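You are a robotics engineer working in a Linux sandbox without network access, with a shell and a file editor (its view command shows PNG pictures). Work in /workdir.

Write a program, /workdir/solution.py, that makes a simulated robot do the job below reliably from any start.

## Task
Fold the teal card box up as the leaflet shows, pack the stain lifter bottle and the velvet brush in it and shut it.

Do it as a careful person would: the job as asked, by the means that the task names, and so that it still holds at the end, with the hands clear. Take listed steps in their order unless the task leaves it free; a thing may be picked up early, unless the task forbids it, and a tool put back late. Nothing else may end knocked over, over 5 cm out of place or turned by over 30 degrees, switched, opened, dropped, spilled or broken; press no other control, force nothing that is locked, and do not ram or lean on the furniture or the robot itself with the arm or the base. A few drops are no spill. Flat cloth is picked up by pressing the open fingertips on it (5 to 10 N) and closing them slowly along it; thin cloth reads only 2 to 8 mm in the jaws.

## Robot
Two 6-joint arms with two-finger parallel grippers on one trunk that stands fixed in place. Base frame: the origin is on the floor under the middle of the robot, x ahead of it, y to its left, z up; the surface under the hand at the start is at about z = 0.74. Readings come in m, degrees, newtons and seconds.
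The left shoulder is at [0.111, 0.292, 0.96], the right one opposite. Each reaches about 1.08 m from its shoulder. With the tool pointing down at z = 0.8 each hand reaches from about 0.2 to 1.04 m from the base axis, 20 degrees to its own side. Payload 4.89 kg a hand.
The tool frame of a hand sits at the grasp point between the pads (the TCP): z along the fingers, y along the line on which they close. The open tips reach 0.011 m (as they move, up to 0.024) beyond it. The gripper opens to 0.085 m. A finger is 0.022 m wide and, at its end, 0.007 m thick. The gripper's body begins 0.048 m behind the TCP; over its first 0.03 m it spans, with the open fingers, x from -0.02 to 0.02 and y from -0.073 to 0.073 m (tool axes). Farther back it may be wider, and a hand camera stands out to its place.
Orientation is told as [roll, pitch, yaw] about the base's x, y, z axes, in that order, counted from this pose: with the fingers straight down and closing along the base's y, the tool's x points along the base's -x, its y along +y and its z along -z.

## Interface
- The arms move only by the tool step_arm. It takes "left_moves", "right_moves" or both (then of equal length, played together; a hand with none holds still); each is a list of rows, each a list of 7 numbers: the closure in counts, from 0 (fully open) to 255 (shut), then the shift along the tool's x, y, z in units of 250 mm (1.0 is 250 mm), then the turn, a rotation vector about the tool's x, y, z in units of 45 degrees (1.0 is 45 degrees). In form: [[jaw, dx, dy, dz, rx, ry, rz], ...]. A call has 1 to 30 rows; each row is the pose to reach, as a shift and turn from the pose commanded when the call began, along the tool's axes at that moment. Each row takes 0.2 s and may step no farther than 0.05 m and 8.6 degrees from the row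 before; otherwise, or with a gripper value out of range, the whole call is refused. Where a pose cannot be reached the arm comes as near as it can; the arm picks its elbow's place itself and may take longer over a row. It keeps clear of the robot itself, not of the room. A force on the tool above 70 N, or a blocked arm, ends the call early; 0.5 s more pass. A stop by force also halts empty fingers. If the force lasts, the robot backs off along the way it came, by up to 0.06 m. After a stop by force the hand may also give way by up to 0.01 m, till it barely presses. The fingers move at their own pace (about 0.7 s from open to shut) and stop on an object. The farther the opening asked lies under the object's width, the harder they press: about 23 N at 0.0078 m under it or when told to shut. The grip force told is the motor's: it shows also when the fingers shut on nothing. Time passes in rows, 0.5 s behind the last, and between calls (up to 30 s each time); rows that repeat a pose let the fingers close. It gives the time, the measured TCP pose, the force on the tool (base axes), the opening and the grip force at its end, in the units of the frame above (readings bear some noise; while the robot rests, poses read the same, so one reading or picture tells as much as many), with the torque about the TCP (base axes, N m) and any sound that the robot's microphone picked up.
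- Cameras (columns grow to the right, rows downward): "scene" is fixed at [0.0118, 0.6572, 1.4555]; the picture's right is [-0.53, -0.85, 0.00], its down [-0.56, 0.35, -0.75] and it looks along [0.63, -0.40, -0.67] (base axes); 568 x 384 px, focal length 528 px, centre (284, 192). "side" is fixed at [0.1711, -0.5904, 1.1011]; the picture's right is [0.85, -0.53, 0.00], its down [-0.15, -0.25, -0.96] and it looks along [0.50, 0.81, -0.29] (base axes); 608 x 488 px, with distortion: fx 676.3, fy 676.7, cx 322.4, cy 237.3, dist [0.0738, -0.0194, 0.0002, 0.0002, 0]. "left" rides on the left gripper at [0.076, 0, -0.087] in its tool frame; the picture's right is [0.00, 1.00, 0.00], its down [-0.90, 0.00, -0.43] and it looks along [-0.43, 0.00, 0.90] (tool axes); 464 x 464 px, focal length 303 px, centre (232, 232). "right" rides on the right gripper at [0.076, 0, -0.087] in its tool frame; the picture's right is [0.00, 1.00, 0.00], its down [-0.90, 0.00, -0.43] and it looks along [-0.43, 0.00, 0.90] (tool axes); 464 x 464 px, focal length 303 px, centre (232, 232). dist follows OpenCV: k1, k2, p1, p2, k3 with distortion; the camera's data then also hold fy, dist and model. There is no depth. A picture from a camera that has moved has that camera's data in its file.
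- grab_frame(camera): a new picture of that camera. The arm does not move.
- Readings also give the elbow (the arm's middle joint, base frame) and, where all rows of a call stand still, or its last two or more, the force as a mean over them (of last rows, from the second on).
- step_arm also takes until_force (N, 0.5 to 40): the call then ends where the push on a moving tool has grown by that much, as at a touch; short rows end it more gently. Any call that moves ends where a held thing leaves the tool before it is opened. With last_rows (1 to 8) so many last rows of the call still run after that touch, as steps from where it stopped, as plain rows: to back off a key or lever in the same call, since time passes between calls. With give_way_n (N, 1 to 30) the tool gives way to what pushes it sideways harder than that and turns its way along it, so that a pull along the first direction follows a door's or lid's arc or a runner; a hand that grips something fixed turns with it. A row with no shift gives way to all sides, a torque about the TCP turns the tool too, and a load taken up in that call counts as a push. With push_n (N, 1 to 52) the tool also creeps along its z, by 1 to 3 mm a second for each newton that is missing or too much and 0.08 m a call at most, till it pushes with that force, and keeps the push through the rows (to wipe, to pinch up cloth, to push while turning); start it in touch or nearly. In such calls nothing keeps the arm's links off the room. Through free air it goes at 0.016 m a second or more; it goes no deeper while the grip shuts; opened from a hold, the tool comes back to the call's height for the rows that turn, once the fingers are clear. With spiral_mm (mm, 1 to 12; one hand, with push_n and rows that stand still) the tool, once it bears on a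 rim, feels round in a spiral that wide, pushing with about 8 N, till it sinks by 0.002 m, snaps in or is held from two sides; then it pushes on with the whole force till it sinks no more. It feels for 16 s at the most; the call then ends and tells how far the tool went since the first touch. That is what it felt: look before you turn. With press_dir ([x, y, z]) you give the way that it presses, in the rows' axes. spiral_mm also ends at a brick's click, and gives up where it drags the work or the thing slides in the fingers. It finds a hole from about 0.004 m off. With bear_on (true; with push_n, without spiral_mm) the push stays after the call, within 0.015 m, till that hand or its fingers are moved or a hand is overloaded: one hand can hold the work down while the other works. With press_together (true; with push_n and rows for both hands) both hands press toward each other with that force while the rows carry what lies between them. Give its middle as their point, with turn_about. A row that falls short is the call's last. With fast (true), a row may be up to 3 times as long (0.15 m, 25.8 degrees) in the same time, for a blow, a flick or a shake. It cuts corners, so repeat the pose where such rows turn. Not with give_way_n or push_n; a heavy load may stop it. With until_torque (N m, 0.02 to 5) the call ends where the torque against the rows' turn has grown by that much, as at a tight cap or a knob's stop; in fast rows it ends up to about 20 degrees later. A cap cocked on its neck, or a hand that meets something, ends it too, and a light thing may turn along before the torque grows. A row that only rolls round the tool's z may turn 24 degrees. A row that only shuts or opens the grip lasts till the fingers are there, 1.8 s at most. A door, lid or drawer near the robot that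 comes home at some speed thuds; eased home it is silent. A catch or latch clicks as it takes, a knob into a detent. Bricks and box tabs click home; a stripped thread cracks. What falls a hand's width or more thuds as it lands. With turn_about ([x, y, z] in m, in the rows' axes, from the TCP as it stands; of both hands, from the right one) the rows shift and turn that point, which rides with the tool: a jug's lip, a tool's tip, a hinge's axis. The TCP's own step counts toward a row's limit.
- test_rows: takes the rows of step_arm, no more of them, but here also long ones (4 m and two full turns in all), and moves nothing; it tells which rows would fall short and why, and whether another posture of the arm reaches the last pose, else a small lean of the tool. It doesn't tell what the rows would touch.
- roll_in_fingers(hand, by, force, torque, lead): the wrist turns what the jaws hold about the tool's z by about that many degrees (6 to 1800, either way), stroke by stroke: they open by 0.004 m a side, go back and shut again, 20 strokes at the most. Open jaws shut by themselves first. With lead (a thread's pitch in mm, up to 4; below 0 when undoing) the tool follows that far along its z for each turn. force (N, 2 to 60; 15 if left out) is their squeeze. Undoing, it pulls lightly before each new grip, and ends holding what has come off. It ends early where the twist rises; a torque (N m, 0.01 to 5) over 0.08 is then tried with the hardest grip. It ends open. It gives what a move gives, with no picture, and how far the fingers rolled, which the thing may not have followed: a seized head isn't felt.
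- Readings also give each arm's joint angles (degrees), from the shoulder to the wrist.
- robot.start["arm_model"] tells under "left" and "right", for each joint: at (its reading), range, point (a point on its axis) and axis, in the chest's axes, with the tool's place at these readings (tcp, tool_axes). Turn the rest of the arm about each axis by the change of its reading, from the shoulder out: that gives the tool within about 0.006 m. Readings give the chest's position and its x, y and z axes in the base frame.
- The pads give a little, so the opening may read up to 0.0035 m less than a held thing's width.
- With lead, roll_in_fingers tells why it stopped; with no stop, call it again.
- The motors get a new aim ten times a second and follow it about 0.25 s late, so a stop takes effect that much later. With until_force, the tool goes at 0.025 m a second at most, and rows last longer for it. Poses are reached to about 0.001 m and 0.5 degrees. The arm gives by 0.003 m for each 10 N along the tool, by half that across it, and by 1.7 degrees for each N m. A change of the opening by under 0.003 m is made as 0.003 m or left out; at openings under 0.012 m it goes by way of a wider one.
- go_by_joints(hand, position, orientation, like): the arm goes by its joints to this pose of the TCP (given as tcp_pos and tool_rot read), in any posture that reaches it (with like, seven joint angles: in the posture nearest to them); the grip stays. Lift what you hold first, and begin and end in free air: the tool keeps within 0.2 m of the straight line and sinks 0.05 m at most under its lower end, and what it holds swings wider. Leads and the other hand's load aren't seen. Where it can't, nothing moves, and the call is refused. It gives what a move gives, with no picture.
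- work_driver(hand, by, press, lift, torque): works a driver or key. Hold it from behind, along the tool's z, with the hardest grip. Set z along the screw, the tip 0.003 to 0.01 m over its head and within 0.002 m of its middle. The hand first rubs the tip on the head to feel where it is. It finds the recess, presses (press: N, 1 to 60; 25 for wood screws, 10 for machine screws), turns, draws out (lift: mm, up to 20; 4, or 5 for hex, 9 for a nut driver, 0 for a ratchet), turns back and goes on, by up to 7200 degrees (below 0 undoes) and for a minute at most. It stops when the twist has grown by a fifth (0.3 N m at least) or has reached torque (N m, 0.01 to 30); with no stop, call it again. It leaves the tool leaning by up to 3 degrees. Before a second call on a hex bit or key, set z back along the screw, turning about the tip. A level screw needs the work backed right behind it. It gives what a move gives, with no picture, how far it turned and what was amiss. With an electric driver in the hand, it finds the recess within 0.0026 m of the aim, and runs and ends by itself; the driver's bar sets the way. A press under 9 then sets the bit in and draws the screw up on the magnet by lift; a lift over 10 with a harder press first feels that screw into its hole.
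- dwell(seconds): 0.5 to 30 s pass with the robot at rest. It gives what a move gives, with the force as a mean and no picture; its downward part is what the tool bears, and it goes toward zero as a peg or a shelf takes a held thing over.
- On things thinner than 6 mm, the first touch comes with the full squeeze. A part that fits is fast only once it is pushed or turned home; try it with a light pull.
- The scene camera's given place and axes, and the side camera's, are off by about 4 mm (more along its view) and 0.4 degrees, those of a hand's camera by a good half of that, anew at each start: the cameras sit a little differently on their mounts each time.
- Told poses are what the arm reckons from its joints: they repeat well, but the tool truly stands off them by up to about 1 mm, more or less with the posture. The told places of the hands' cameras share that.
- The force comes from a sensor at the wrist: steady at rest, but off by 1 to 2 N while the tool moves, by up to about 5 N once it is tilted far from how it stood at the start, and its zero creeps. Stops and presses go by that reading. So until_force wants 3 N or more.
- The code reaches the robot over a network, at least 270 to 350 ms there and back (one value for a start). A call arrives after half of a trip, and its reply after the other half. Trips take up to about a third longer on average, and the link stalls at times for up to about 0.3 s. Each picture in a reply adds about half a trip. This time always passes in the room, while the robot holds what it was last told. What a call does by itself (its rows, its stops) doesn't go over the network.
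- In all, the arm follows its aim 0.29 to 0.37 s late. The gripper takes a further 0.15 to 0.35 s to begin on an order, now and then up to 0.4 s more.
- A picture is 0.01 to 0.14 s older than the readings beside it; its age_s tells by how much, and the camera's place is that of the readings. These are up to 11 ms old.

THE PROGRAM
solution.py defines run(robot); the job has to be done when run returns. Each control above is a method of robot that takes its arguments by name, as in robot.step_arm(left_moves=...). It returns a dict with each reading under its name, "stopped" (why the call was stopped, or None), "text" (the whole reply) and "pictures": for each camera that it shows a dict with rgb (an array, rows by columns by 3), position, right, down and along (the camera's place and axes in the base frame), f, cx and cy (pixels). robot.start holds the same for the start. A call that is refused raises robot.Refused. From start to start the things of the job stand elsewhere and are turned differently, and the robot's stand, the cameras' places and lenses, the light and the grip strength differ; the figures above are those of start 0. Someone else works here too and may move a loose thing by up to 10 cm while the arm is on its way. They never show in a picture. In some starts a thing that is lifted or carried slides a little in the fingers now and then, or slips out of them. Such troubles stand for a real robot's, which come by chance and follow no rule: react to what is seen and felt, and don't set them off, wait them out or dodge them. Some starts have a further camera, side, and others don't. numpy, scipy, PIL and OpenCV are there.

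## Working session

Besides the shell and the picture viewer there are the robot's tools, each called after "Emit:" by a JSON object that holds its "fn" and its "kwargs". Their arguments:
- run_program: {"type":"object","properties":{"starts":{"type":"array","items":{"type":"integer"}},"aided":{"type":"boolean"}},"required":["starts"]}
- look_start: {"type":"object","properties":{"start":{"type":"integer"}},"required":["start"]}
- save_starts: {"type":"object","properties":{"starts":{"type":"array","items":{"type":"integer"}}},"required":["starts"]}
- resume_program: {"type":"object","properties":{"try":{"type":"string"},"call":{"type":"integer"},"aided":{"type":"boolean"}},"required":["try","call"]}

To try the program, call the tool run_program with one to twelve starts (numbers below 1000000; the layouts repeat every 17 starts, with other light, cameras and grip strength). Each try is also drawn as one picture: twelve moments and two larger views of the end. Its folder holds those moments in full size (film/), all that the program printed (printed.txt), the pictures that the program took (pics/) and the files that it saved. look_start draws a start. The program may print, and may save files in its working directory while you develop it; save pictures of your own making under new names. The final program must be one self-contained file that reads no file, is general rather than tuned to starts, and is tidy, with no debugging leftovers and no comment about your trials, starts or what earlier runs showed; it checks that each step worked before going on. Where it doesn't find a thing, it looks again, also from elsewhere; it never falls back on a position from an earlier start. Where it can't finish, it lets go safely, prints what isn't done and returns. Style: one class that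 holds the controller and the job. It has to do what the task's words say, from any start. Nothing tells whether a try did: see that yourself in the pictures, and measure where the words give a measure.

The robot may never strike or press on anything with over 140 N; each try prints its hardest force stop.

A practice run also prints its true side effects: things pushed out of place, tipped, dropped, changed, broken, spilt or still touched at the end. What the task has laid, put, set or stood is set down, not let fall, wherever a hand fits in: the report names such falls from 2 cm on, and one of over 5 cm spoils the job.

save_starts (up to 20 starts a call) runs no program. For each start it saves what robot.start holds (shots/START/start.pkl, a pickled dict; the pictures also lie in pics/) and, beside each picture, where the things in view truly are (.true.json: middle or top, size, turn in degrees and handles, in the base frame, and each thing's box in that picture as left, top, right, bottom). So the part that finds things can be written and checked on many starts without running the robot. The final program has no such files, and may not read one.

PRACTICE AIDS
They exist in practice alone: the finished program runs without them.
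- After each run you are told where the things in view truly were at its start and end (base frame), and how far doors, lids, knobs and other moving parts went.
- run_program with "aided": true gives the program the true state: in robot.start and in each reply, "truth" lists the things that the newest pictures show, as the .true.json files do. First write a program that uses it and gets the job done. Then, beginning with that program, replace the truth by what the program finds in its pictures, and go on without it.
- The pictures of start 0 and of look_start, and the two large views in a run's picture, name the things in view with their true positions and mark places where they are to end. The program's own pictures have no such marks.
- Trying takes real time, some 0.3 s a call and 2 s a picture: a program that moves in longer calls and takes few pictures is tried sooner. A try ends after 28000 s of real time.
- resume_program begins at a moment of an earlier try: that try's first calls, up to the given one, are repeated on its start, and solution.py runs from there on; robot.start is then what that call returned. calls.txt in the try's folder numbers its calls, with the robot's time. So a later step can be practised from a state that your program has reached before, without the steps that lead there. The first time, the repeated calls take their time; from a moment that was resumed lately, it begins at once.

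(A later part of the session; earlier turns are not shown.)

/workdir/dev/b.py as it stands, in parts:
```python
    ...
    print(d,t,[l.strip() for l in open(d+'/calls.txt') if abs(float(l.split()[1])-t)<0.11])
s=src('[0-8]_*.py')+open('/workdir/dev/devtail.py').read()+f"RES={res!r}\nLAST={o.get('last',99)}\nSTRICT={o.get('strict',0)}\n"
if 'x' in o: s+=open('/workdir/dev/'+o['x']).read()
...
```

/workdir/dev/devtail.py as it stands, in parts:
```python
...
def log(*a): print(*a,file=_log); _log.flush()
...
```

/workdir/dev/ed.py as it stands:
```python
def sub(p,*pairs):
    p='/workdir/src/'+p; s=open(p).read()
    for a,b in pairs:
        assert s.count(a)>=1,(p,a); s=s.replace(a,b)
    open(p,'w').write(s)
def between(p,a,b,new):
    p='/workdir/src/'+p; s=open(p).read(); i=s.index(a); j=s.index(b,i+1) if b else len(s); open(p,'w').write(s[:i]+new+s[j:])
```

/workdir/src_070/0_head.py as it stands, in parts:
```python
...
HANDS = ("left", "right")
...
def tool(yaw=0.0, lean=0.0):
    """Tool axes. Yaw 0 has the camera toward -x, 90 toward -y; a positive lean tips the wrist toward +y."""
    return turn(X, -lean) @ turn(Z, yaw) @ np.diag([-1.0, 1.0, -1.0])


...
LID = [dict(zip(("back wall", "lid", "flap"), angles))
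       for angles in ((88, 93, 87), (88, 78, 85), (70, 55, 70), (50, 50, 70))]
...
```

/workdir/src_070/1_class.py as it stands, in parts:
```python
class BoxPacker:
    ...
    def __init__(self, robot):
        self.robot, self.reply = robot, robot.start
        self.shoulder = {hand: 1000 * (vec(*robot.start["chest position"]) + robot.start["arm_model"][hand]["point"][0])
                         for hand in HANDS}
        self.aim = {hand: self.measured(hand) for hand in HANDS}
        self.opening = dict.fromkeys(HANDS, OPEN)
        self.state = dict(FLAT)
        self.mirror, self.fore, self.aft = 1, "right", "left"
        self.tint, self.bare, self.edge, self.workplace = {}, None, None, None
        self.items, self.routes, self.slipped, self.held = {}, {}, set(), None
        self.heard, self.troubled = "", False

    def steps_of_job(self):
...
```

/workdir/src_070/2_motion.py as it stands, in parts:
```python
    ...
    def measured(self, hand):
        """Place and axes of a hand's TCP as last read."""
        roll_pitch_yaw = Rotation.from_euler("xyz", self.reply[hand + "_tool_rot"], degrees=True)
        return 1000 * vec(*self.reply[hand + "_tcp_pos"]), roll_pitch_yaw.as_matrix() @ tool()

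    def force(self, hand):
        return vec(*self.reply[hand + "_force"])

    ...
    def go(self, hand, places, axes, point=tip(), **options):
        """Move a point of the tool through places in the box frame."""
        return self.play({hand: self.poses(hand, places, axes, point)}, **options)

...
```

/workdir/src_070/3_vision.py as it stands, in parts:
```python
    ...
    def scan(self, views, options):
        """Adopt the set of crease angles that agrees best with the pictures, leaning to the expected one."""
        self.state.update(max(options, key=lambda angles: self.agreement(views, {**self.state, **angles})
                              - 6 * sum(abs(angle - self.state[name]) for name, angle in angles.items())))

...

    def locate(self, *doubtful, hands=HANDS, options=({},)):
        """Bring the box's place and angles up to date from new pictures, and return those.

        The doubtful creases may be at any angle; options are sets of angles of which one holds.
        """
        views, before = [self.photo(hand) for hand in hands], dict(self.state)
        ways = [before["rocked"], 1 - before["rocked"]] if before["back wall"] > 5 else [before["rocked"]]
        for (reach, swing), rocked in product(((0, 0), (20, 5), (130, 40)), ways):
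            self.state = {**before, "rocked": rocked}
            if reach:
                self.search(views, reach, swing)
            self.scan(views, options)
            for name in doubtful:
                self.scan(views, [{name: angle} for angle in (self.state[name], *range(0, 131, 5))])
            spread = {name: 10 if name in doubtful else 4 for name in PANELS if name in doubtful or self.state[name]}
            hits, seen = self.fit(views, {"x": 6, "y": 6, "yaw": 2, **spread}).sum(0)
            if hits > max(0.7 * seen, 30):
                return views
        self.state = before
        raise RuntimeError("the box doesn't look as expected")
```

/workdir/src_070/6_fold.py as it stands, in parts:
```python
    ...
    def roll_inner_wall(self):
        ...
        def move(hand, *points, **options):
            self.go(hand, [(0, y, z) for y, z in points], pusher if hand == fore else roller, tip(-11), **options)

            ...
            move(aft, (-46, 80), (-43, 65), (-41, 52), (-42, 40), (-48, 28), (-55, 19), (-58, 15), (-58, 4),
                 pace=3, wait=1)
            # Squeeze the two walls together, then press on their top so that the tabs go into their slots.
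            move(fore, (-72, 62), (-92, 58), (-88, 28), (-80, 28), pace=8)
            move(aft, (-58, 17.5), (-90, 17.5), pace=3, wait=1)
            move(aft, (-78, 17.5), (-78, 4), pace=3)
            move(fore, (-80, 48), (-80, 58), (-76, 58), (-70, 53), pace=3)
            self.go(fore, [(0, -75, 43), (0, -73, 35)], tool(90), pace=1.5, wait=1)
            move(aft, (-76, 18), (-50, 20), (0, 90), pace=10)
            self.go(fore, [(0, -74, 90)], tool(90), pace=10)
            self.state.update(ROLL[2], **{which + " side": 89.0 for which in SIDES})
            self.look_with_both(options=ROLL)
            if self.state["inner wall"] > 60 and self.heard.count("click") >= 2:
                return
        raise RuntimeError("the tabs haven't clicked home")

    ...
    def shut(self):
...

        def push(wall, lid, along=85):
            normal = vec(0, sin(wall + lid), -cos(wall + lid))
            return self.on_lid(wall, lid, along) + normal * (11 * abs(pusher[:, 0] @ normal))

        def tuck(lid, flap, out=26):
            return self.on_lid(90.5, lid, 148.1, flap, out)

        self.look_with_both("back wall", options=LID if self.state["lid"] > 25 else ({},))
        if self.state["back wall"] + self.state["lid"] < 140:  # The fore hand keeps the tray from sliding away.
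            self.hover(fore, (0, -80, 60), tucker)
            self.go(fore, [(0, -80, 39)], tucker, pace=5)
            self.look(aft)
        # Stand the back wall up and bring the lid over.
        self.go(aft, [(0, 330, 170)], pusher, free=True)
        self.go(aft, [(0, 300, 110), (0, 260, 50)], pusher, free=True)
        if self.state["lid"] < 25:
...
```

Emit:
{"fn": "resume_program", "kwargs": {"try": "071_start714377", "call": 141, "aided": true}}

```text
start 714377: the program ran to its end; ended at 344 s after 13 calls; force stops 0; side effects: care box roll is still touched; picture: runs/072_start714377/film.png
truly, at the start (base frame, m): teal card box middle [0.679, 0.272, 0.741], turned -158.0 degrees; stain lifter bottle middle [0.78, 0.526, 0.75], turned -53.0 degrees; teal card box inside top [0.679, 0.27, 0.743], turned -158.0 degrees; velvet brush middle [0.554, -0.04, 0.751], turned -93.0 degrees; teal card box right front ear middle [0.532, 0.326, 0.741], turned to -0.0 degrees (shut 90.0, open 0.0); teal card box right lid wing middle [0.657, 0.043, 0.741], turned to 0.0 degrees (shut 90.0, open 0.0); teal card box inner wall middle [0.62, 0.418, 0.741], turned to 0.0 degrees (shut 90.0, open 0.0); teal card box wall top middle [0.63, 0.393, 0.741], turned to -0.0 degrees (shut 90.0, open 0.0); teal card box right back ear middle [0.61, 0.133, 0.741], turned to 0.0 degrees (shut 90.0, open 0.0); teal card box front wall middle [0.64, 0.368, 0.741], turned to -0.0 degrees (shut 90.0, open 0.0); teal card box lid middle [0.753, 0.085, 0.741], turned to 0.0 degrees (shut 90.0, open 0.0); teal card box right side middle [0.571, 0.229, 0.741], turned to 0.0 degrees (shut 90.0, open 0.0); teal card box lid flap middle [0.788, -0.002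, 0.741], turned to 0.0 degrees (shut 90.0, open 0.0); teal card box back wall middle [0.717, 0.176, 0.741], turned to -0.0 degrees (shut 90.0, open 0.0); teal card box left front ear middle [0.747, 0.412, 0.741], turned to -0.0 degrees (shut 90.0, open 0.0); scrap tray middle [0.535, 0.765, 0.755], turned -90.0 degrees
truly, at the end (base frame, m): teal card box middle [0.656, 0.315, 0.741], turned -165.0 degrees; stain lifter bottle middle [0.78, 0.526, 0.75], turned -53.0 degrees; teal card box inside top [0.657, 0.313, 0.743], turned -165.0 degrees; velvet brush middle [0.554, -0.04, 0.751], turned -93.0 degrees; teal card box wall top middle [0.638, 0.388, 0.789], turned to 92.4 degrees (shut 90.0, open 0.0); teal card box front wall middle [0.637, 0.391, 0.766], turned to 90.6 degrees (shut 90.0, open 0.0); teal card box inner wall middle [0.638, 0.384, 0.765], turned to 86.7 degrees (shut 90.0, open 0.0); teal card box left front ear middle [0.698, 0.404, 0.766], turned to 90.2 degrees (shut 90.0, open 0.0); teal card box right front ear middle [0.577, 0.372, 0.766], turned to 90.2 degrees (shut 90.0, open 0.0); teal card box right side middle [0.568, 0.292, 0.766], turned to 89.6 degrees (shut 90.0, open 0.0); teal card box left side middle [0.745, 0.338, 0.766], turned to 89.6 degrees (shut 90.0, open 0.0); teal card box back wall middle [0.682, 0.215, 0.741], turned to 0.0 degrees (shut 90.0, open 0.0); teal card box right back ear middle [0.585, 0.192, 0.765], turned to -18.8 degrees (shut 90.0, open 0.0); teal card box left back ear middle [0.776, 0.24, 0.765], turned to -10.9 degrees (shut 90.0, open 0.0); teal card box lid middle [0.707, 0.12, 0.742], turned to -0.0 degrees (shut 90.0, open 0.0); teal card box right lid wing middle [0.606, 0.091, 0.742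], turned to 0.2 degrees (shut 90.0, open 0.0)
truly, parts that move: teal card box right front ear turns from 90 (shut) to 0 (open) degrees: -0 at the start, -43 to 157.6 on the way, 90.2 at the end; teal card box right lid wing turns from 90 (shut) to 0 (open) degrees: 0 at the start, 0 to 0.2 on the way, 0.2 at the end; teal card box inner wall turns from 90 (shut) to 0 (open) degrees: 0 at the start, 0 to 102.5 on the way, 86.7 at the end; teal card box wall top turns from 90 (shut) to 0 (open) degrees: -0 at the start, -0.1 to 96.4 on the way, 92.4 at the end; teal card box right back ear turns from 90 (shut) to 0 (open) degrees: 0 at the start, -42.9 to 0.3 on the way, -18.8 at the end; teal card box front wall turns from 90 (shut) to 0 (open) degrees: -0 at the start, -0.1 to 90.7 on the way, 90.6 at the end; teal card box lid turns from 90 (shut) to 0 (open) degrees: 0 at the start, -0.7 to 0 on the way, -0 at the end; teal card box right side turns from 90 (shut) to 0 (open) degrees: 0 at the start, 0 to 150.4 on the way, 89.6 at the end
```

```bash
cd /workdir && cat $(dev/L) | cut -c1-180
```

```text
cat: /workdir/runs/072_start714377: Is a directory
```

```bash
cd /workdir && grep '     F' $(dev/L)/log.txt | cut -c1-180
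```

```text
     F [  1.4 -79.3  49.9] [ -8.2 -19.2  37.7] [ 0.2  0.1 -0. ] B [  2.8 -76.   14.5] [ 1.8  3.2 21.9]
     F [  1.5 -79.2  49.8] [ -8.1 -19.1  37.5] [ 0.2  0.1 -0. ] B [  2.9 -76.   14.5] [ 2.1  3.2 21.9]
     F [  1.6 -79.2  49.8] [ -8.1 -18.5  37.7] [0.2 0.2 0. ] B [  3.  -75.9  14.5] [ 5.   2.2 17.5]
     F [  1.5 -79.   49.8] [ -8.2 -18.1  38.3] [0.2 0.2 0. ] B [  3.  -75.8  14.6] [ 7.7 -1.4 12.4]
     F [  1.6 -78.8  49.8] [ -9.  -17.3  38.4] [0.2 0.1 0. ] B [  2.9 -75.6  14.7] [ 8.5 -1.6  7.6]
     F [  1.9 -78.1  49.6] [ -8.2 -16.4  38.2] [ 0.1  0.1 -0. ] B [  1.4 -75.3  14.9] [ 6.3 -1.8  2.1]
     F [  1.9 -78.   49.6] [ -8.3 -15.9  38.2] [ 0.1  0.  -0. ] B [  1.2 -75.2  15. ] [ 5.3 -1.4 -0.5]
     F [  2.3 -76.1  49.7] [ -6.8 -10.6  37.9] [ 0.1  0.  -0.1] B [ -0.4 -72.6  15. ] [ 5.7 -6.9  2.3]
     F [  2.4 -75.   49.6] [-6.1 -6.9 37.9] [ 0.1  0.  -0. ] B [ -0.3 -70.5  14.9] [  5.3 -10.7   1.8]
     F [  2.4 -74.9  49.6] [-5.3 -7.8 37.3] [ 0.   0.1 -0. ] B [  0.2 -63.3  18.7] [ 2.5 -2.9  3.2]
     F [  2.5 -74.9  49.6] [-5.1 -7.4 37.4] [ 0.   0.1 -0. ] B [ -0.2 -57.6  18.1] [ 2.4 -3.2  3.5]
     F [  2.5 -74.8  49.6] [-5.  -7.3 37.2] [0.1 0.1 0. ] B [  0.3 -50.   19.8] [ 2.1 -2.9  2.7]
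     F [  2.6 -74.8  49.6] [-4.8 -7.2 37. ] [ 0.   0.1 -0. ] B [ -0.  -40.   33.7] [ 2.8 -3.3  2.7]
     F [  2.6 -74.7  49.6] [-4.6 -6.8 36.7] [0.1 0.1 0. ] B [  0.5 -29.7  47.1] [ 2.1 -3.   3.2]
```

```bash
cd /workdir && python3 - <<'E'
import sys; sys.path.insert(0,'/workdir/dev')
from ed import *
sub('1_class.py',('''        self.heard, self.troubled = "", False
''','''        self.heard, self.troubled, self.in_doubt = "", False, ((), ())
'''))
sub('3_vision.py',
 ('''    def locate(self, *doubtful, hands=HANDS, options=({},)):''','''    def locate(self, *doubtful, hands=HANDS, options=()):'''),
 ('''        The doubtful creases may be at any angle; options are sets of angles of which one holds.
        """
''','''        The doubtful creases may be at any angle; options are sets of angles of which one holds.
        After a mishap, the creases that were last worked on remain in doubt.
        """
        if doubtful or options:
            self.in_doubt = doubtful, options
        elif self.troubled:
            doubtful, options = self.in_doubt
'''),
 ('''        ways = [before["rocked"], 1 - before["rocked"]] if before["back wall"] > 5 else [before["rocked"]]
''','''        may_rock = before["back wall"] > 5 or "back wall" in doubtful
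        ways = [before["rocked"], 1 - before["rocked"]] if may_rock else [before["rocked"]]
'''),
 ('''            self.scan(views, options)
''','''            self.scan(views, options or [{}])
'''))
sub('6_fold.py',('''options=LID if self.state["lid"] > 25 else ({},))''','''options=[{}, *LID])'''))
E
grep -n 'options' src/3_vision.py src/6_fold.py; python3 dev/b.py from=071:5 last=6
```

```text
src/3_vision.py:92:    def scan(self, views, options):
src/3_vision.py:94:        self.state.update(max(options, key=lambda angles: self.agreement(views, {**self.state, **angles})
src/3_vision.py:161:    def locate(self, *doubtful, hands=HANDS, options=()):
src/3_vision.py:164:        The doubtful creases may be at any angle; options are sets of angles of which one holds.
src/3_vision.py:167:        if doubtful or options:
src/3_vision.py:168:            self.in_doubt = doubtful, options
src/3_vision.py:170:            doubtful, options = self.in_doubt
src/3_vision.py:178:            self.scan(views, options or [{}])
src/6_fold.py:14:    def look(self, hand, *doubtful, y=None, **options):
src/6_fold.py:18:        self.locate(*doubtful, hands=[hand], **options)
src/6_fold.py:26:    def look_with_both(self, *doubtful, **options):
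src/6_fold.py:32:        return self.locate(*doubtful, **options)
src/6_fold.py:157:        def move(hand, *points, **options):
src/6_fold.py:158:            self.go(hand, [(0, y, z) for y, z in points], pusher if hand == fore else roller, tip(-11), **options)
src/6_fold.py:162:            self.look(fore, options=ROLL)
src/6_fold.py:185:            self.look_with_both(options=ROLL)
src/6_fold.py:293:        self.look_with_both("back wall", options=[{}, *LID])
src/6_fold.py:322:        self.look_with_both("lid", "flap", options=LID)
/workdir/runs/071_start714377 278.9 ['126 278.9 s step_arm']
```

Emit:
{"fn": "resume_program", "kwargs": {"try": "071_start714377", "call": 126, "aided": true}}

```text
start 714377: the program ran to its end; ended at 396 s after 44 calls; force stops 0; side effects: care box lid is still touched; picture: runs/073_start714377/film.png
truly, at the start (base frame, m): teal card box middle [0.679, 0.272, 0.741], turned -158.0 degrees; stain lifter bottle middle [0.78, 0.526, 0.75], turned -53.0 degrees; teal card box inside top [0.679, 0.27, 0.743], turned -158.0 degrees; velvet brush middle [0.554, -0.04, 0.751], turned -93.0 degrees; teal card box right front ear middle [0.532, 0.326, 0.741], turned to -0.0 degrees (shut 90.0, open 0.0); teal card box right lid wing middle [0.657, 0.043, 0.741], turned to 0.0 degrees (shut 90.0, open 0.0); teal card box inner wall middle [0.62, 0.418, 0.741], turned to 0.0 degrees (shut 90.0, open 0.0); teal card box wall top middle [0.63, 0.393, 0.741], turned to -0.0 degrees (shut 90.0, open 0.0); teal card box right back ear middle [0.61, 0.133, 0.741], turned to 0.0 degrees (shut 90.0, open 0.0); teal card box front wall middle [0.64, 0.368, 0.741], turned to -0.0 degrees (shut 90.0, open 0.0);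 teal card box lid middle [0.753, 0.085, 0.741], turned to 0.0 degrees (shut 90.0, open 0.0); teal card box right side middle [0.571, 0.229, 0.741], turned to 0.0 degrees (shut 90.0, open 0.0); teal card box lid flap middle [0.788, -0.002, 0.741], turned to 0.0 degrees (shut 90.0, open 0.0); teal card box back wall middle [0.717, 0.176, 0.741], turned to -0.0 degrees (shut 90.0, open 0.0); teal card box left front ear middle [0.747, 0.412, 0.741], turned to -0.0 degrees (shut 90.0, open 0.0); scrap tray middle [0.535, 0.765, 0.755], turned -90.0 degrees
truly, at the end (base frame, m): teal card box middle [0.655, 0.315, 0.741], turned -166.0 degrees; stain lifter bottle middle [0.78, 0.526, 0.75], turned -53.0 degrees; teal card box inside top [0.655, 0.313, 0.743], turned -166.0 degrees; velvet brush middle [0.554, -0.04, 0.751], turned -93.0 degrees; teal card box lid flap middle [0.728, 0.029, 0.741], turned to 0.2 degrees (shut 90.0, open 0.0); teal card box lid middle [0.705, 0.12, 0.741], turned to -0.0 degrees (shut 90.0, open 0.0); teal card box left lid wing middle [0.807, 0.143, 0.741], turned to 0.1 degrees (shut 90.0, open 0.0); teal card box right lid wing middle [0.603, 0.091, 0.741], turned to 0.2 degrees (shut 90.0, open 0.0); teal card box back wall middle [0.68, 0.215, 0.741], turned to -0.0 degrees (shut 90.0, open 0.0); teal card box left back ear middle [0.736, 0.259, 0.766], turned to 91.9 degrees (shut 90.0, open 0.0); teal card box right back ear middle [0.611, 0.226, 0.766], turned to 90.8 degrees (shut 90.0, open 0.0); teal card box left side middle [0.744, 0.338, 0.766], turned to 89.5 degrees (shut 90.0, open 0.0); teal card box right side middle [0.566, 0.292, 0.766], turned to 89.5 degrees (shut 90.0, open 0.0); teal card box wall top middle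 [0.636, 0.389, 0.789], turned to 91.9 degrees (shut 90.0, open 0.0); teal card box inner wall middle [0.637, 0.385, 0.766], turned to 87.3 degrees (shut 90.0, open 0.0); teal card box front wall middle [0.635, 0.392, 0.766], turned to 89.4 degrees (shut 90.0, open 0.0)
truly, parts that move: teal card box right front ear turns from 90 (shut) to 0 (open) degrees: -0 at the start, -43 to 157.6 on the way, 89.6 at the end; teal card box right lid wing turns from 90 (shut) to 0 (open) degrees: 0 at the start, 0 to 0.2 on the way, 0.2 at the end; teal card box inner wall turns from 90 (shut) to 0 (open) degrees: 0 at the start, 0 to 103.7 on the way, 87.3 at the end; teal card box wall top turns from 90 (shut) to 0 (open) degrees: -0 at the start, -0.1 to 95.1 on the way, 91.9 at the end; teal card box right back ear turns from 90 (shut) to 0 (open) degrees: 0 at the start, -42.9 to 160.1 on the way, 90.8 at the end; teal card box front wall turns from 90 (shut) to 0 (open) degrees: -0 at the start, -0.1 to 90.7 on the way, 89.4 at the end; teal card box lid turns from 90 (shut) to 0 (open) degrees: 0 at the start, -0.7 to 0 on the way, -0 at the end; teal card box right side turns from 90 (shut) to 0 (open) degrees: 0 at the start, 0 to 150.4 on the way, 89.5 at the end
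The box is folded, packed and shut.
```

```bash
cd /workdir && cat $(dev/L)/log.txt | cut -c1-170 | grep -v '^spot' | head -70
```

```text
== 5 roll the inner wall over till it clicks 278.9 before: [None, None]
   280.2 F [ -0.2 -51.5 205.2] f[-0.2 -0.6  0.2]   
L0 err [ 0.9  1.7 -0.1] [[140, 147]] nbe=-12(-19)  0.1s
   283.1 F [   0.2 -157.4   46.9] f[ 1.3 -1.2 -0.3]   
   286.4 F [ -0.3 -84.6  62.6] f[ 1.2 -3.  -0.6] fw=90  
   289.7 F [  0.9 -77.4  54.9] f[-4.4  0.1 26.6] wt=31 iw=33 nfe=92 ffe=92  
   291.9 B [-0.5 44.9 34. ] f[ 2.2 -3.1  2.2] wt=35 iw=30  
   295.7 B [ -0.3 -39.4  97.8] f[ 2.  -2.5  2.8] wt=40 iw=27 nfe=90  
   306.6 B [  0.7 -47.5   8.3] f[-2.4  0.3 21.9] fw=88 wt=95 iw=58 ns=90 fs=90 ffe=90  
   309.7 F [  0.4 -92.   22.8] f[ 0.9 -6.5  0.5]   
   314.8 B [  2.2 -72.1  12.5] f[-0.1 19.   8.1] fw=90 wt=77 iw=104 fs=89  
   317.5 B [  1.1 -66.5   8.4] f[-2.1  5.6 21.7] wt=80 iw=101 click, click 
   321.6 F [  0.4 -82.2  49.7] f[-0.9 -5.7  4.2]   
   326.9 F [  1.7 -78.9  49.7] f[ -8.3 -19.1  37.4] wt=91 iw=90  
   331.5 B [ 0.4  9.3 83.7] f[ 1.9 -2.9  2.5] wt=92 iw=87  
   334.5 F [ -0.5 -74.8  89.6] f[-0.2 -0.2 -0.2]   
   336.6 B [ 1.  10.2 85.1] f[ 2.4 -3.8  2.4]   
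   339.3 B [ -0.3 268.9 204.6] f[ 2.2 -0.3  1.4]   
   341.2 F [ -0.8   3.8 204.8] f[-0.4 -0.3 -0.2]   
L1 err [0.9 1.  0. ] [[164, 166], [123, 123]]   0.2s
== 6 turn in the back ears 341.2 before: [(548, 339.3), (794, 309.7)]
   343.6 F [ -0.    3.3 204.6] f[-0.5 -0.3  0. ]   
   344.9 B [  0.4 269.  204.7] f[ 2.  -0.4  0.2]   
L2 err [0.9 1.  0.1] [[182, 183], [123, 123]]   0.2s
   350.4 B [  0.3 245.6  89.1] f[ 2.  -3.   2.4]   
   352.1 B [  0.2 246.3  18. ] f[ 2.8 -2.9  4.3]   
   354.1 B [ -0.  246.6   3.5] f[-7.5 -2.8 29.8]   
   355.8 F [ -0.3  80.  205.7] f[ 0.  -0.8  0.2]   
L3 err [0.9 2.1 0. ] [[151, 153]] nbe=-20(-19) R 0.2s
   359.9 F [-136.7  118.9   84.9] f[ 0.  -0.4  0.3]   
   361.6 F [-135.3  118.1   13.9] f[-0.2 -0.3  0.4]   
   368.4 F [-65.3  42.1  14.5] f[0.6 0.1 0.2] nbe=160  
   371.6 F [-63.8 108.8  84.8] f[-0.8 -0.6 -0.3] nbe=91  
   375.1 F [ -0.7  80.8 205.4] f[-0.3 -0.5 -0.6]   
L4 err [ 1.   1.9 -0.1] [[143, 143]] nbe=93(91) R 0.2s
   377.0 F [  0.6  80.4 204.7] f[-0.4 -0.3  0.2]   
L5 err [ 1.2  1.7 -0.1] [[149, 149]] fbe=-11(-11) R 0.2s
   381.2 F [135.6 116.5  85.2] f[-0.5 -0.   0.5]   
   382.9 F [135.5 118.8  13.4] f[-0.3 -0.5  0.5]   
   389.6 F [65.7 41.7 14. ] f[-0.9 -0.4  0.1] fbe=162  
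   392.1 F [ 64.  107.6  85.8] f[-0.4 -0.3 -0.5] fbe=92  
   395.7 F [ -0.1  78.  205.2] f[-0.   0.1  0.4]   
L6 err [ 1.4  1.6 -0. ] [[147, 147]] fbe=94(92) R 0.1s
```

```bash
cd /workdir && python3 - <<'E'
import sys; sys.path.insert(0,'/workdir/dev')
from ed import *
sub('6_fold.py',('''            move(aft, (-76, 18), (-50, 20), (0, 90), pace=10)
            self.go(fore, [(0, -74, 90)], tool(90), pace=10)
''','''            self.go(fore, [(0, -77, 45)], tool(90))
            move(aft, (-75, 24), (-50, 26), (0, 90), pace=7)
            self.go(fore, [(0, -77, 90)], tool(90), pace=10)
'''))
E
cat > dev/e29.py <<'E'
import random
class E(Dev):
    def __init__(s,robot):
        super().__init__(robot); s.rng=random.Random(int(robot.start['pictures']['left']['rgb'].astype('i8').sum())+SEED); s.hot=False; s.hit={}; s.step=-1
        s.pick={i:s.rng.randrange(n) for i,n in STEPS.items() if s.rng.random()<PROB}; log('pick',s.pick)
    def play(s,tracks,pace=42,**k):
        step=max(s.marks)
        if step!=s.step: s.step=step; s.count=0
        if s.hot and step in s.pick and step not in s.hit:
            s.count+=1
            if s.count>s.pick[step]:
                s.hit[step]=1; f=s.rng.random()
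                rows={h:s.rows(s.aim[h],P,pace) for h,P in tracks.items()}
                super().play({h:r[:1+int(f*len(r))] for h,r in rows.items()},pace)
                s.aim={h:s.measured(h) for h in HANDS}; s.hot=False
                raise RuntimeError(f'INJECTED {step} {s.count} {f:.2f}')
        r=super().play(tracks,pace,**k)
        s.hot=any(np.linalg.norm(s.force(h))>12 for h in tracks) or (step==12 and s.reply['time_s']-s.marks[12][0]>14)
        return r
SEED=0; PROB=0.6
STEPS={2:3,5:5,6:1,7:2,8:6,12:8}
CLASS=E
E
python3 dev/b.py x=e29.py
```

```text
(no output)
```

Emit:
{"fn": "run_program", "kwargs": {"starts": [714377,11037,10999,11094], "aided": true}}

```text
start 714377: the program ran to its end; ended at 752 s after 360 calls; force stops 0; side effects: none; picture: runs/074_start714377/film.png
truly, at the start (base frame, m): teal card box middle [0.679, 0.272, 0.741], turned -158.0 degrees; stain lifter bottle middle [0.78, 0.526, 0.75], turned -53.0 degrees; teal card box inside top [0.679, 0.27, 0.743], turned -158.0 degrees; velvet brush middle [0.554, -0.04, 0.751], turned -93.0 degrees; teal card box right front ear middle [0.532, 0.326, 0.741], turned to -0.0 degrees (shut 90.0, open 0.0); teal card box right lid wing middle [0.657, 0.043, 0.741], turned to 0.0 degrees (shut 90.0, open 0.0); teal card box inner wall middle [0.62, 0.418, 0.741], turned to 0.0 degrees (shut 90.0, open 0.0); teal card box wall top middle [0.63, 0.393, 0.741], turned to -0.0 degrees (shut 90.0, open 0.0); teal card box right back ear middle [0.61, 0.133, 0.741], turned to 0.0 degrees (shut 90.0, open 0.0); teal card box front wall middle [0.64, 0.368, 0.741], turned to -0.0 degrees (shut 90.0, open 0.0); teal card box lid middle [0.753, 0.085, 0.741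], turned to 0.0 degrees (shut 90.0, open 0.0); teal card box right side middle [0.571, 0.229, 0.741], turned to 0.0 degrees (shut 90.0, open 0.0); teal card box lid flap middle [0.788, -0.002, 0.741], turned to 0.0 degrees (shut 90.0, open 0.0); teal card box back wall middle [0.717, 0.176, 0.741], turned to -0.0 degrees (shut 90.0, open 0.0); teal card box left front ear middle [0.747, 0.412, 0.741], turned to -0.0 degrees (shut 90.0, open 0.0); scrap tray middle [0.535, 0.765, 0.755], turned -90.0 degrees
truly, at the end (base frame, m): teal card box middle [0.687, 0.21, 0.79], turned -165.0 degrees; stain lifter bottle middle [0.848, 0.422, 0.75], turned -75.0 degrees; teal card box inside top [0.687, 0.208, 0.79], turned -165.0 degrees; velvet brush middle [0.554, -0.04, 0.751], turned -93.0 degrees; teal card box wall top middle [0.679, 0.239, 0.875], turned to 90.3 degrees (shut 90.0, open 0.0); teal card box front wall middle [0.674, 0.256, 0.858], turned to 89.4 degrees (shut 90.0, open 0.0); teal card box inner wall middle [0.676, 0.25, 0.854], turned to 88.9 degrees (shut 90.0, open 0.0); teal card box left front ear middle [0.735, 0.27, 0.856], turned to 89.6 degrees (shut 90.0, open 0.0); teal card box right front ear middle [0.615, 0.236, 0.856], turned to 89.6 degrees (shut 90.0, open 0.0); teal card box left side middle [0.779, 0.22, 0.809], turned to 89.3 degrees (shut 90.0, open 0.0); teal card box right side middle [0.602, 0.171, 0.809], turned to 89.4 degrees (shut 90.0, open 0.0); teal card box lid middle [0.736, 0.032, 0.742], turned to -0.8 degrees (shut 90.0, open 0.0); teal card box right back ear middle [0.644, 0.121, 0.763], turned to 91.1 degrees (shut 90.0, open 0.0); teal card box left back ear middle [0.769, 0.155, 0.763], turned to 89.8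 degrees (shut 90.0, open 0.0); teal card box back wall middle [0.71, 0.126, 0.742], turned to 38.7 degrees (shut 90.0, open 0.0); teal card box right lid wing middle [0.635, 0.001, 0.742], turned to 0.2 degrees (shut 90.0, open 0.0)
truly, parts that move: teal card box right front ear turns from 90 (shut) to 0 (open) degrees: -0 at the start, -45.2 to 158.3 on the way, 89.6 at the end; teal card box right lid wing turns from 90 (shut) to 0 (open) degrees: 0 at the start, 0 to 0.2 on the way, 0.2 at the end; teal card box inner wall turns from 90 (shut) to 0 (open) degrees: 0 at the start, 0 to 103.3 on the way, 88.9 at the end; teal card box wall top turns from 90 (shut) to 0 (open) degrees: -0 at the start, -0.1 to 95.6 on the way, 90.3 at the end; teal card box right back ear turns from 90 (shut) to 0 (open) degrees: 0 at the start, -45.2 to 161.9 on the way, 91.1 at the end; teal card box front wall turns from 90 (shut) to 0 (open) degrees: -0 at the start, -0.1 to 90.6 on the way, 89.4 at the end; teal card box lid turns from 90 (shut) to 0 (open) degrees: 0 at the start, -0.8 to 0.4 on the way, -0.8 at the end; teal card box right side turns from 90 (shut) to 0 (open) degrees: 0 at the start, 0 to 151 on the way, 89.4 at the end
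Trying to fold up the sides: INJECTED 2 1 0.73
Trying to roll the inner wall over till it clicks: INJECTED 5 5 0.00
Trying to turn in the back ears: INJECTED 6 1 0.38
Trying to raise the back wall: INJECTED 7 2 0.93
Trying to raise the back wall: the box doesn't look as expected
Trying to raise the back wall: the box doesn't look as expected
Trying to raise the back wall: the box doesn't look as expected
Not done: raise the back wall; fold the lid's wings and flap; set the tray back on its floor; pack the bottle; pack the brush; shut the lid

start 11037: the program ran to its end; ended at 923 s after 411 calls; force stops 0; side effects: none; picture: runs/074_start11037/film.png
truly, at the start (base frame, m): teal card box middle [0.632, 0.276, 0.741], turned -175.0 degrees; stain lifter bottle middle [0.557, 0.537, 0.75], turned 8.0 degrees; teal card box inside top [0.632, 0.274, 0.743], turned -175.0 degrees; velvet brush middle [0.729, -0.105, 0.751], turned 94.0 degrees; teal card box right lid wing middle [0.546, 0.063, 0.741], turned to 0.0 degrees (shut 90.0, open 0.0); teal card box lid flap middle [0.66, -0.018, 0.741], turned to 0.0 degrees (shut 90.0, open 0.0); teal card box lid middle [0.651, 0.075, 0.741], turned to 0.0 degrees (shut 90.0, open 0.0); teal card box inner wall middle [0.617, 0.433, 0.741], turned to 0.0 degrees (shut 90.0, open 0.0); teal card box right front ear middle [0.507, 0.369, 0.741], turned to -0.0 degrees (shut 90.0, open 0.0); teal card box wall top middle [0.62, 0.406, 0.741], turned to -0.0 degrees (shut 90.0, open 0.0); teal card box front wall middle [0.622, 0.379, 0.741], turned to -0.0 degrees (shut 90.0, open 0.0); teal card box right back ear middle [0.527, 0.163, 0.741], turned to 0.0 degrees (shut 90.0, open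 0.0); teal card box back wall middle [0.642, 0.173, 0.741], turned to -0.0 degrees (shut 90.0, open 0.0); teal card box left lid wing middle [0.756, 0.082, 0.741], turned to 0.0 degrees (shut 90.0, open 0.0); scrap tray middle [0.535, 0.715, 0.755], turned -90.0 degrees; teal card box right side middle [0.517, 0.265, 0.741], turned to 0.0 degrees (shut 90.0, open 0.0)
truly, at the end (base frame, m): teal card box middle [0.626, 0.272, 0.741], turned 180.0 degrees; stain lifter bottle middle [0.658, 0.27, 0.753], turned 90.0 degrees; teal card box inside top [0.626, 0.27, 0.743], turned 180.0 degrees; velvet brush middle [0.59, 0.269, 0.754], turned -89.0 degrees; teal card box lid middle [0.626, 0.266, 0.786], turned to 93.3 degrees (shut 90.0, open 0.0); teal card box wall top middle [0.626, 0.348, 0.79], turned to 89.8 degrees (shut 90.0, open 0.0); teal card box inner wall middle [0.626, 0.344, 0.766], turned to 89.4 degrees (shut 90.0, open 0.0); teal card box back wall middle [0.626, 0.192, 0.766], turned to 89.3 degrees (shut 90.0, open 0.0); teal card box lid flap middle [0.626, 0.34, 0.763], turned to 86.7 degrees (shut 90.0, open 0.0); teal card box left lid wing middle [0.712, 0.268, 0.768], turned to 93.4 degrees (shut 90.0, open 0.0); teal card box right lid wing middle [0.539, 0.268, 0.768], turned to 89.7 degrees (shut 90.0, open 0.0); teal card box front wall middle [0.626, 0.351, 0.766], turned to 89.4 degrees (shut 90.0, open 0.0); teal card box right side middle [0.534, 0.272, 0.766], turned to 89.5 degrees (shut 90.0, open 0.0); teal card box left side middle [0.718, 0.271, 0.766], turned to 89.5 degrees (shut 90.0, open 0.0); teal card box right back ear middle [0.561, 0.196, 0.766], turned to 89.5 degrees (shut 90.0, open 0.0); teal card box left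 back ear middle [0.691, 0.196, 0.766], turned to 89.5 degrees (shut 90.0, open 0.0)
truly, parts that move: teal card box right lid wing turns from 90 (shut) to 0 (open) degrees: 0 at the start, 0 to 161 on the way, 89.7 at the end; teal card box lid flap turns from 90 (shut) to 0 (open) degrees: 0 at the start, 0 to 121.2 on the way, 86.7 at the end; teal card box lid turns from 90 (shut) to 0 (open) degrees: 0 at the start, -0.6 to 93.3 on the way, 93.3 at the end; teal card box inner wall turns from 90 (shut) to 0 (open) degrees: 0 at the start, 0 to 104.2 on the way, 89.4 at the end; teal card box right front ear turns from 90 (shut) to 0 (open) degrees: -0 at the start, -42.9 to 157.7 on the way, 89.6 at the end; teal card box wall top turns from 90 (shut) to 0 (open) degrees: -0 at the start, -0.1 to 92.2 on the way, 89.8 at the end; teal card box front wall turns from 90 (shut) to 0 (open) degrees: -0 at the start, -0.1 to 90.6 on the way, 89.4 at the end; teal card box right back ear turns from 90 (shut) to 0 (open) degrees: 0 at the start, -42.9 to 160.8 on the way, 89.5 at the end
Trying to turn in the back ears: INJECTED 6 1 0.06
Trying to raise the back wall: INJECTED 7 1 0.29
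Trying to fold the lid's wings and flap: INJECTED 8 1 0.21
Trying to shut the lid: INJECTED 12 1 0.77
The box is folded, packed and shut.

start 10999: the program ran to its end; ended at 1083 s after 488 calls; force stops 1, the hardest at 70 N; side effects: none; picture: runs/074_start10999/film.png
truly, at the start (base frame, m): teal card box middle [0.65, 0.086, 0.741], turned 17.0 degrees; stain lifter bottle middle [0.695, 0.559, 0.75], turned 1.0 degrees; teal card box inside top [0.65, 0.088, 0.743], turned 17.0 degrees; velvet brush middle [0.54, -0.133, 0.751], turned -81.0 degrees; teal card box lid flap middle [0.564, 0.368, 0.741], turned to 0.0 degrees (shut 90.0, open 0.0); teal card box left front ear middle [0.571, -0.048, 0.741], turned to -0.0 degrees (shut 90.0, open 0.0); teal card box lid middle [0.591, 0.278, 0.741], turned to 0.0 degrees (shut 90.0, open 0.0); teal card box left lid wing middle [0.49, 0.25, 0.741], turned to 0.0 degrees (shut 90.0, open 0.0); teal card box right lid wing middle [0.691, 0.312, 0.741], turned to 0.0 degrees (shut 90.0, open 0.0); teal card box left side middle [0.54, 0.052, 0.741], turned to 0.0 degrees (shut 90.0, open 0.0); teal card box wall top middle [0.689, -0.039, 0.741], turned to -0.0 degrees (shut 90.0, open 0.0); teal card box inner wall middle [0.696, -0.065, 0.741], turned to 0.0 degrees (shut 90.0, open 0.0); teal card box front wall middle [0.681, -0.013, 0.741], turned to -0.0 degrees (shut 90.0, open 0.0); teal card box back wall middle [0.62, 0.185, 0.741], turned to -0.0 degrees (shut 90.0, open 0.0); teal card box left back ear middle [0.51, 0.15, 0.741], turned to 0.0 degrees (shut 90.0, open 0.0); teal card box right back ear middle [0.731, 0.218, 0.741], turned to 0.0 degrees (shut 90.0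, open 0.0)
truly, at the end (base frame, m): teal card box middle [0.619, 0.027, 0.741], turned -1.0 degrees; stain lifter bottle middle [0.646, 0.015, 0.753], turned 89.0 degrees; teal card box inside top [0.619, 0.029, 0.743], turned -1.0 degrees; velvet brush middle [0.583, 0.013, 0.754], turned 88.0 degrees; teal card box lid flap middle [0.621, 0.16, 0.929], turned to 69.7 degrees (shut 90.0, open 0.0); teal card box lid middle [0.621, 0.159, 0.846], turned to 32.8 degrees (shut 90.0, open 0.0); teal card box right lid wing middle [0.707, 0.14, 0.854], turned to 92.9 degrees (shut 90.0, open 0.0); teal card box left lid wing middle [0.534, 0.144, 0.854], turned to 90.0 degrees (shut 90.0, open 0.0); teal card box back wall middle [0.621, 0.124, 0.758], turned to 43.4 degrees (shut 90.0, open 0.0); teal card box right back ear middle [0.685, 0.101, 0.766], turned to 91.2 degrees (shut 90.0, open 0.0); teal card box left back ear middle [0.555, 0.104, 0.766], turned to 91.1 degrees (shut 90.0, open 0.0); teal card box right side middle [0.71, 0.025, 0.766], turned to 89.4 degrees (shut 90.0, open 0.0); teal card box left side middle [0.527, 0.029, 0.766], turned to 89.4 degrees (shut 90.0, open 0.0); teal card box wall top middle [0.617, -0.049, 0.789], turned to 91.5 degrees (shut 90.0, open 0.0); teal card box inner wall middle [0.617, -0.045, 0.766], turned to 87.6 degrees (shut 90.0, open 0.0); teal card box front wall middle [0.617, -0.052, 0.766], turned to 89.4 degrees (shut 90.0, open 0.0)
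truly, parts that move: teal card box lid flap turns from 90 (shut) to 0 (open) degrees: 0 at the start, -0.1 to 119 on the way, 69.7 at the end; teal card box left front ear turns from 90 (shut) to 0 (open) degrees: -0 at the start, -27.9 to 160 on the way, 89.6 at the end; teal card box lid turns from 90 (shut) to 0 (open) degrees: 0 at the start, -1 to 65.6 on the way, 32.8 at the end; teal card box left lid wing turns from 90 (shut) to 0 (open) degrees: 0 at the start, 0 to 162.6 on the way, 90 at the end; teal card box right lid wing turns from 90 (shut) to 0 (open) degrees: 0 at the start, 0 to 160.3 on the way, 92.9 at the end; teal card box left side turns from 90 (shut) to 0 (open) degrees: 0 at the start, 0 to 146.8 on the way, 89.4 at the end; teal card box wall top turns from 90 (shut) to 0 (open) degrees: -0 at the start, -0.2 to 93.8 on the way, 91.5 at the end; teal card box inner wall turns from 90 (shut) to 0 (open) degrees: 0 at the start, 0 to 103.6 on the way, 87.6 at the end
Trying to fold up the sides: INJECTED 2 1 0.79
Trying to roll the inner wall over till it clicks: INJECTED 5 5 0.47
Letting go with the left hand: stopped in row 3 (right hand): the force on the tool passed its limit at 70 N (the readings are from after the stop); the commanded pose is now the measured one
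Trying to turn in the back ears: INJECTED 6 1 0.08
Trying to fold the lid's wings and flap: INJECTED 8 3 0.16
Trying to shut the lid: INJECTED 12 7 0.45
Trying to shut the lid: the box doesn't look as expected
Trying to shut the lid: the box doesn't look as expected
Trying to shut the lid: the box doesn't look as expected
Not done: shut the lid

start 11094: the program ran to its end; ended at 1095 s after 494 calls; force stops 0; side effects: none; picture: runs/074_start11094/film.png
truly, at the start (base frame, m): teal card box middle [0.723, 0.389, 0.741], turned -177.0 degrees; stain lifter bottle middle [0.728, 0.717, 0.75], turned -115.0 degrees; teal card box inside top [0.723, 0.387, 0.743], turned -177.0 degrees; velvet brush middle [0.569, -0.005, 0.751], turned 149.0 degrees; teal card box right lid wing middle [0.629, 0.179, 0.741], turned to 0.0 degrees (shut 90.0, open 0.0); teal card box lid flap middle [0.74, 0.095, 0.741], turned to 0.0 degrees (shut 90.0, open 0.0); teal card box right front ear middle [0.601, 0.487, 0.741], turned to -0.0 degrees (shut 90.0, open 0.0); teal card box lid middle [0.734, 0.188, 0.741], turned to -0.0 degrees (shut 90.0, open 0.0); teal card box right side middle [0.607, 0.382, 0.741], turned to 0.0 degrees (shut 90.0, open 0.0); teal card box right back ear middle [0.613, 0.28, 0.741], turned to 0.0 degrees (shut 90.0, open 0.0); teal card box back wall middle [0.729, 0.286, 0.741], turned to 0.0 degrees (shut 90.0, open 0.0); teal card box left lid wing middle [0.84, 0.191, 0.741], turned to 0.0 degrees (shut 90.0, open 0.0); teal card box inner wall middle [0.714, 0.546, 0.741], turned to 0.0 degrees (shut 90.0, open 0.0); teal card box wall top middle [0.715, 0.519, 0.741], turned to -0.0 degrees (shut 90.0,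 open 0.0); teal card box front wall middle [0.717, 0.492, 0.741], turned to -0.0 degrees (shut 90.0, open 0.0); scrap tray middle [0.585, 0.815, 0.755], turned -90.0 degrees
truly, at the end (base frame, m): teal card box middle [0.672, 0.296, 0.741], turned -166.0 degrees; stain lifter bottle middle [0.704, 0.303, 0.753], turned 104.0 degrees; teal card box inside top [0.672, 0.294, 0.743], turned -166.0 degrees; velvet brush middle [0.639, 0.281, 0.754], turned -76.0 degrees; teal card box lid middle [0.673, 0.289, 0.786], turned to 94.7 degrees (shut 90.0, open 0.0); teal card box wall top middle [0.653, 0.369, 0.789], turned to 90.6 degrees (shut 90.0, open 0.0); teal card box back wall middle [0.691, 0.218, 0.766], turned to 87.8 degrees (shut 90.0, open 0.0); teal card box inner wall middle [0.654, 0.366, 0.766], turned to 88.5 degrees (shut 90.0, open 0.0); teal card box lid flap middle [0.655, 0.361, 0.763], turned to 85.0 degrees (shut 90.0, open 0.0); teal card box left lid wing middle [0.756, 0.312, 0.768], turned to 91.7 degrees (shut 90.0, open 0.0); teal card box right lid wing middle [0.588, 0.27, 0.768], turned to 89.8 degrees (shut 90.0, open 0.0); teal card box front wall middle [0.652, 0.372, 0.766], turned to 89.4 degrees (shut 90.0, open 0.0); teal card box left side middle [0.76, 0.318, 0.766], turned to 89.6 degrees (shut 90.0, open 0.0); teal card box right side middle [0.583, 0.273, 0.766], turned to 89.6 degrees (shut 90.0, open 0.0); teal card box left back ear middle [0.753, 0.238, 0.766], turned to 89.4 degrees (shut 90.0, open 0.0); teal card box right back ear middle [0.627, 0.206, 0.766], turned to 89.4 degrees (shut 90.0, open 0.0)
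truly, parts that move: teal card box right lid wing turns from 90 (shut) to 0 (open) degrees: 0 at the start, 0 to 161.7 on the way, 89.8 at the end; teal card box lid flap turns from 90 (shut) to 0 (open) degrees: 0 at the start, -0.1 to 120.2 on the way, 85 at the end; teal card box right front ear turns from 90 (shut) to 0 (open) degrees: -0 at the start, -40.7 to 158.1 on the way, 89.6 at the end; teal card box lid turns from 90 (shut) to 0 (open) degrees: -0 at the start, -0.6 to 94.7 on the way, 94.7 at the end; teal card box right side turns from 90 (shut) to 0 (open) degrees: 0 at the start, 0 to 149.8 on the way, 89.6 at the end; teal card box right back ear turns from 90 (shut) to 0 (open) degrees: 0 at the start, -40.6 to 160.1 on the way, 89.4 at the end; teal card box back wall turns from 90 (shut) to 0 (open) degrees: 0 at the start, -1.1 to 91.5 on the way, 87.8 at the end; teal card box left lid wing turns from 90 (shut) to 0 (open) degrees: 0 at the start, 0 to 158.8 on the way, 91.7 at the end
Trying to fold up the sides: INJECTED 2 1 0.91
Trying to roll the inner wall over till it clicks: INJECTED 5 2 0.45
Trying to raise the back wall: INJECTED 7 1 0.76
Trying to fold the lid's wings and flap: INJECTED 8 4 0.36
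The box is folded, packed and shut.
```

```bash
cd /workdir && grep -B7 -A22 'INJECTED 7' runs/074_start714377/log.txt | cut -c1-190 | grep -v '^spot\|g85' | head -32; echo; grep -B10 -A14 'INJECTED 12' runs/074_start10999/log.txt | cut -c1-190; cat dev/lk.py | head -30
```

```text
   630.7 B [ 0.4 94.6  3.4] f[-10.3  -1.5  38.7]   
   632.0 F [ -1.6   3.  205.3] f[-0.9 -0.4 -0.1]   
L34 err [ 1.1  1.3 -0.3] [[168, 168]] bw=0(0) R 0.2s
   634.5 F [   1.4 -102.4   85. ] f[-0.6  0.2  0.4]   
   636.4 F [  -0.5 -102.7    7.4] f[-0.6 -0.1  0.6]   
   640.4 F [  1.4 -87.6  27.2] f[  2.6 -14.6   1.1] bw=10  
   644.3 F [  1.7  60.8 157.7] f[-7.  -3.7 39.8] bw=87 nbe=92 fbe=90  
!! INJECTED 7 2 0.93
   646.2 F [  1.8  60.8 157.7] f[-6.7 -3.6 39.6]   
   648.1 B [ 1.8 95.6  3.2] f[-3.2 -0.1 35.5]   
   649.8 B [  1.  107.9  90.8] f[ 2.2 -3.   2.7] bw=39  
== 7 raise the back wall 649.8 before: [(590, 615.4), (752, 617.1)]
   651.4 F [  2.2  61.1 230.8] f[-0.2 -0.4  0.1]   
   653.4 B [  1.  122.4 250.1] f[ 2.9 -3.2  2. ]   
   660.2 F [ -37.  -289.2  295.2] f[-0.6  0.3  0.1] B [-181.4  251.3  295.7] f[ 1.2 -0.4  0.2]   
   666.4 F [ -37.9 -288.7  295.4] f[-0.1  0.1  0.2] B [-182.   252.2  295.1] f[ 0.9 -0.3  0.7]   
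   672.3 B [ -0.3 267.3 204.9] f[ 1.  -0.6  1.1]   
   676.3 F [ -2.8   2.6 206.8] f[-0.8 -0.3 -0.1]   
L35 err [  1.1 -86.8  -0.6] [[10, 104], [40, 138]] bw=0(39) Rr 3.3s
!! the box doesn't look as expected
   683.2 F [ -2.8   2.7 206.8] f[-0.8 -0.7  0. ]   
   685.1 B [ -0.5 267.6 205.2] f[ 0.8 -0.9 -0.6]   
== 7 raise the back wall 685.1 before: [(600, 649.8), (751, 683.2)]
   686.4 F [ -2.3   3.2 249.7] f[-0.3  0.  -0.4]   
   687.7 B [ -0.5 267.4 250.1] f[1.9 0.3 0.8]   

   961.6 F [  0.5 -79.   50. ] f[-4.5 -3.5 22.8]   
   962.9 B [ -0.5 227.1 204.7] f[0.3 0.5 0.6]   
L56 err [-0.2  1.5  0. ] [[123, 128]]   0.1s
   970.5 B [ -0.1 329.5 170.5] f[2.  0.9 0.9]   
   972.3 B [  0.1 260.9  49.6] f[2.4 1.6 1.5]   
   976.8 B [ -0.1  10.8 101.4] f[1.8 3.2 2. ] bw=90 ld=54  
   978.2 F [ -1.1 -85.9  56.3] f[ 0.7 -1.1  0.1]   
   979.7 F [   0.3 -125.3   74.5] f[ 0.6 -0.8  0.4]   
   981.1 B [ 0.5  3.3 89. ] f[2.3 3.1 2.7] ld=66  
   983.0 F [ -0.1 -88.8  86.2] f[ 0.8 -1.6  1.8] fl=73  
!! INJECTED 12 7 0.45
   985.0 B [ 0.3  3.  88.8] f[1.8 1.6 1.4]   
   986.3 B [  0.1  20.2 109.3] f[2.1 1.2 0.6]   
   988.3 F [  0.2 -89.   85.8] f[ 0.6 -1.9  1.8]   
   989.7 F [ -0.1 -97.  109.9] f[ 0.3 -0.3 -0.2] bw=84 ld=54 fl=65  
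== 12 shut the lid 989.7 before: [(731, 950.2), (594, 962.9)]
   997.8 B [  0.7 227.  203.9] f[ 0.8 -0.   0.2] ld=37  
   999.8 F [  0.3   1.7 205.3] f[ 0.4 -0.4 -0.2]   
L57 err [-0.5 -3.   0. ] [[49, 55], [235, 240]] bw=43 ld=44(37)  0.4s
  1003.1 F [ -0.4 -79.7  85.5] f[ 0.3 -0.4  1.2]   
  1004.5 F [ -0.  -79.6  59.5] f[ 0.6 -0.9  1. ]   
  1006.5 F [  0.2 -79.7  48. ] f[-4.9 -2.2 19.9] bw=49  
  1007.9 B [ -0.7 229.5 206.1] f[0.2 0.7 0.4]   
L58 err [ 1.  -5.2  1. ] [[41, 41]]   0.2s
  1015.5 B [  0.5 330.3 170.5] f[2.2 1.  1.1]   
# lk.py RUN i j k ... [true=1] : overlays of saved looks
import sys; sys.path.insert(0,'/workdir/dev')
from off import *
def load(run):
    d=sorted(glob.glob(f'/workdir/runs/{run}*'))[0]; L=pickle.load(open(d+'/looks.pkl','rb'))
    for l in L:
        for v in l['views']:
            for k in('rgb','clear','teal','label'): v[k]=v[k].astype('f4')
    return L
def overlay(c,v,band=3,sc=1.0):
    im=v['rgb'][:,:,::-1].astype('u1').copy(); im[v['clear']==0]//=2; im[v['clear']==0,2]+=60
    im=cv2.resize(im,None,fx=sc,fy=sc,interpolation=cv2.INTER_CUBIC)
    for n,(f,p) in c.faces(v,c.state).items(): cv2.polylines(im,[np.round(((p+.5)*sc-.5)*8).astype('i4')],True,(255,0,255),1,cv2.LINE_AA,3)
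    for p in c.edges(v,band)[3]: cv2.circle(im,tuple(np.round((p+.5)*sc-.5).astype(int)),1,(0,0,255),-1)
    return im
if __name__=='__main__':
    L=load(sys.argv[1]); o=dict(a.split('=') for a in sys.argv[2:] if '=' in a); ims=[]
    for i in [int(a) for a in sys.argv[2:] if '=' not in a]:
        l=L[i]; c=J(); c.mirror=l['mirror']; c.state={**l['after'],**(l['true'] if 'true' in o else {})}
        for v in l['views']:
            im=overlay(c,v,sc=float(o.get('sc',1))) if 'raw' not in o else cv2.resize(v['rgb'][:,:,::-1].astype('u1'),None,fx=float(o.get('sc',1)),fy=float(o.get('sc',1)),interpolation=cv2.INTER_CUBIC)
            cv2.putText(im,f"L{i} {v['hand']}",(5,18),0,.6,(0,0,255),2); ims.append(im)
    tile(ims,int(o.get('cols',4)))
```

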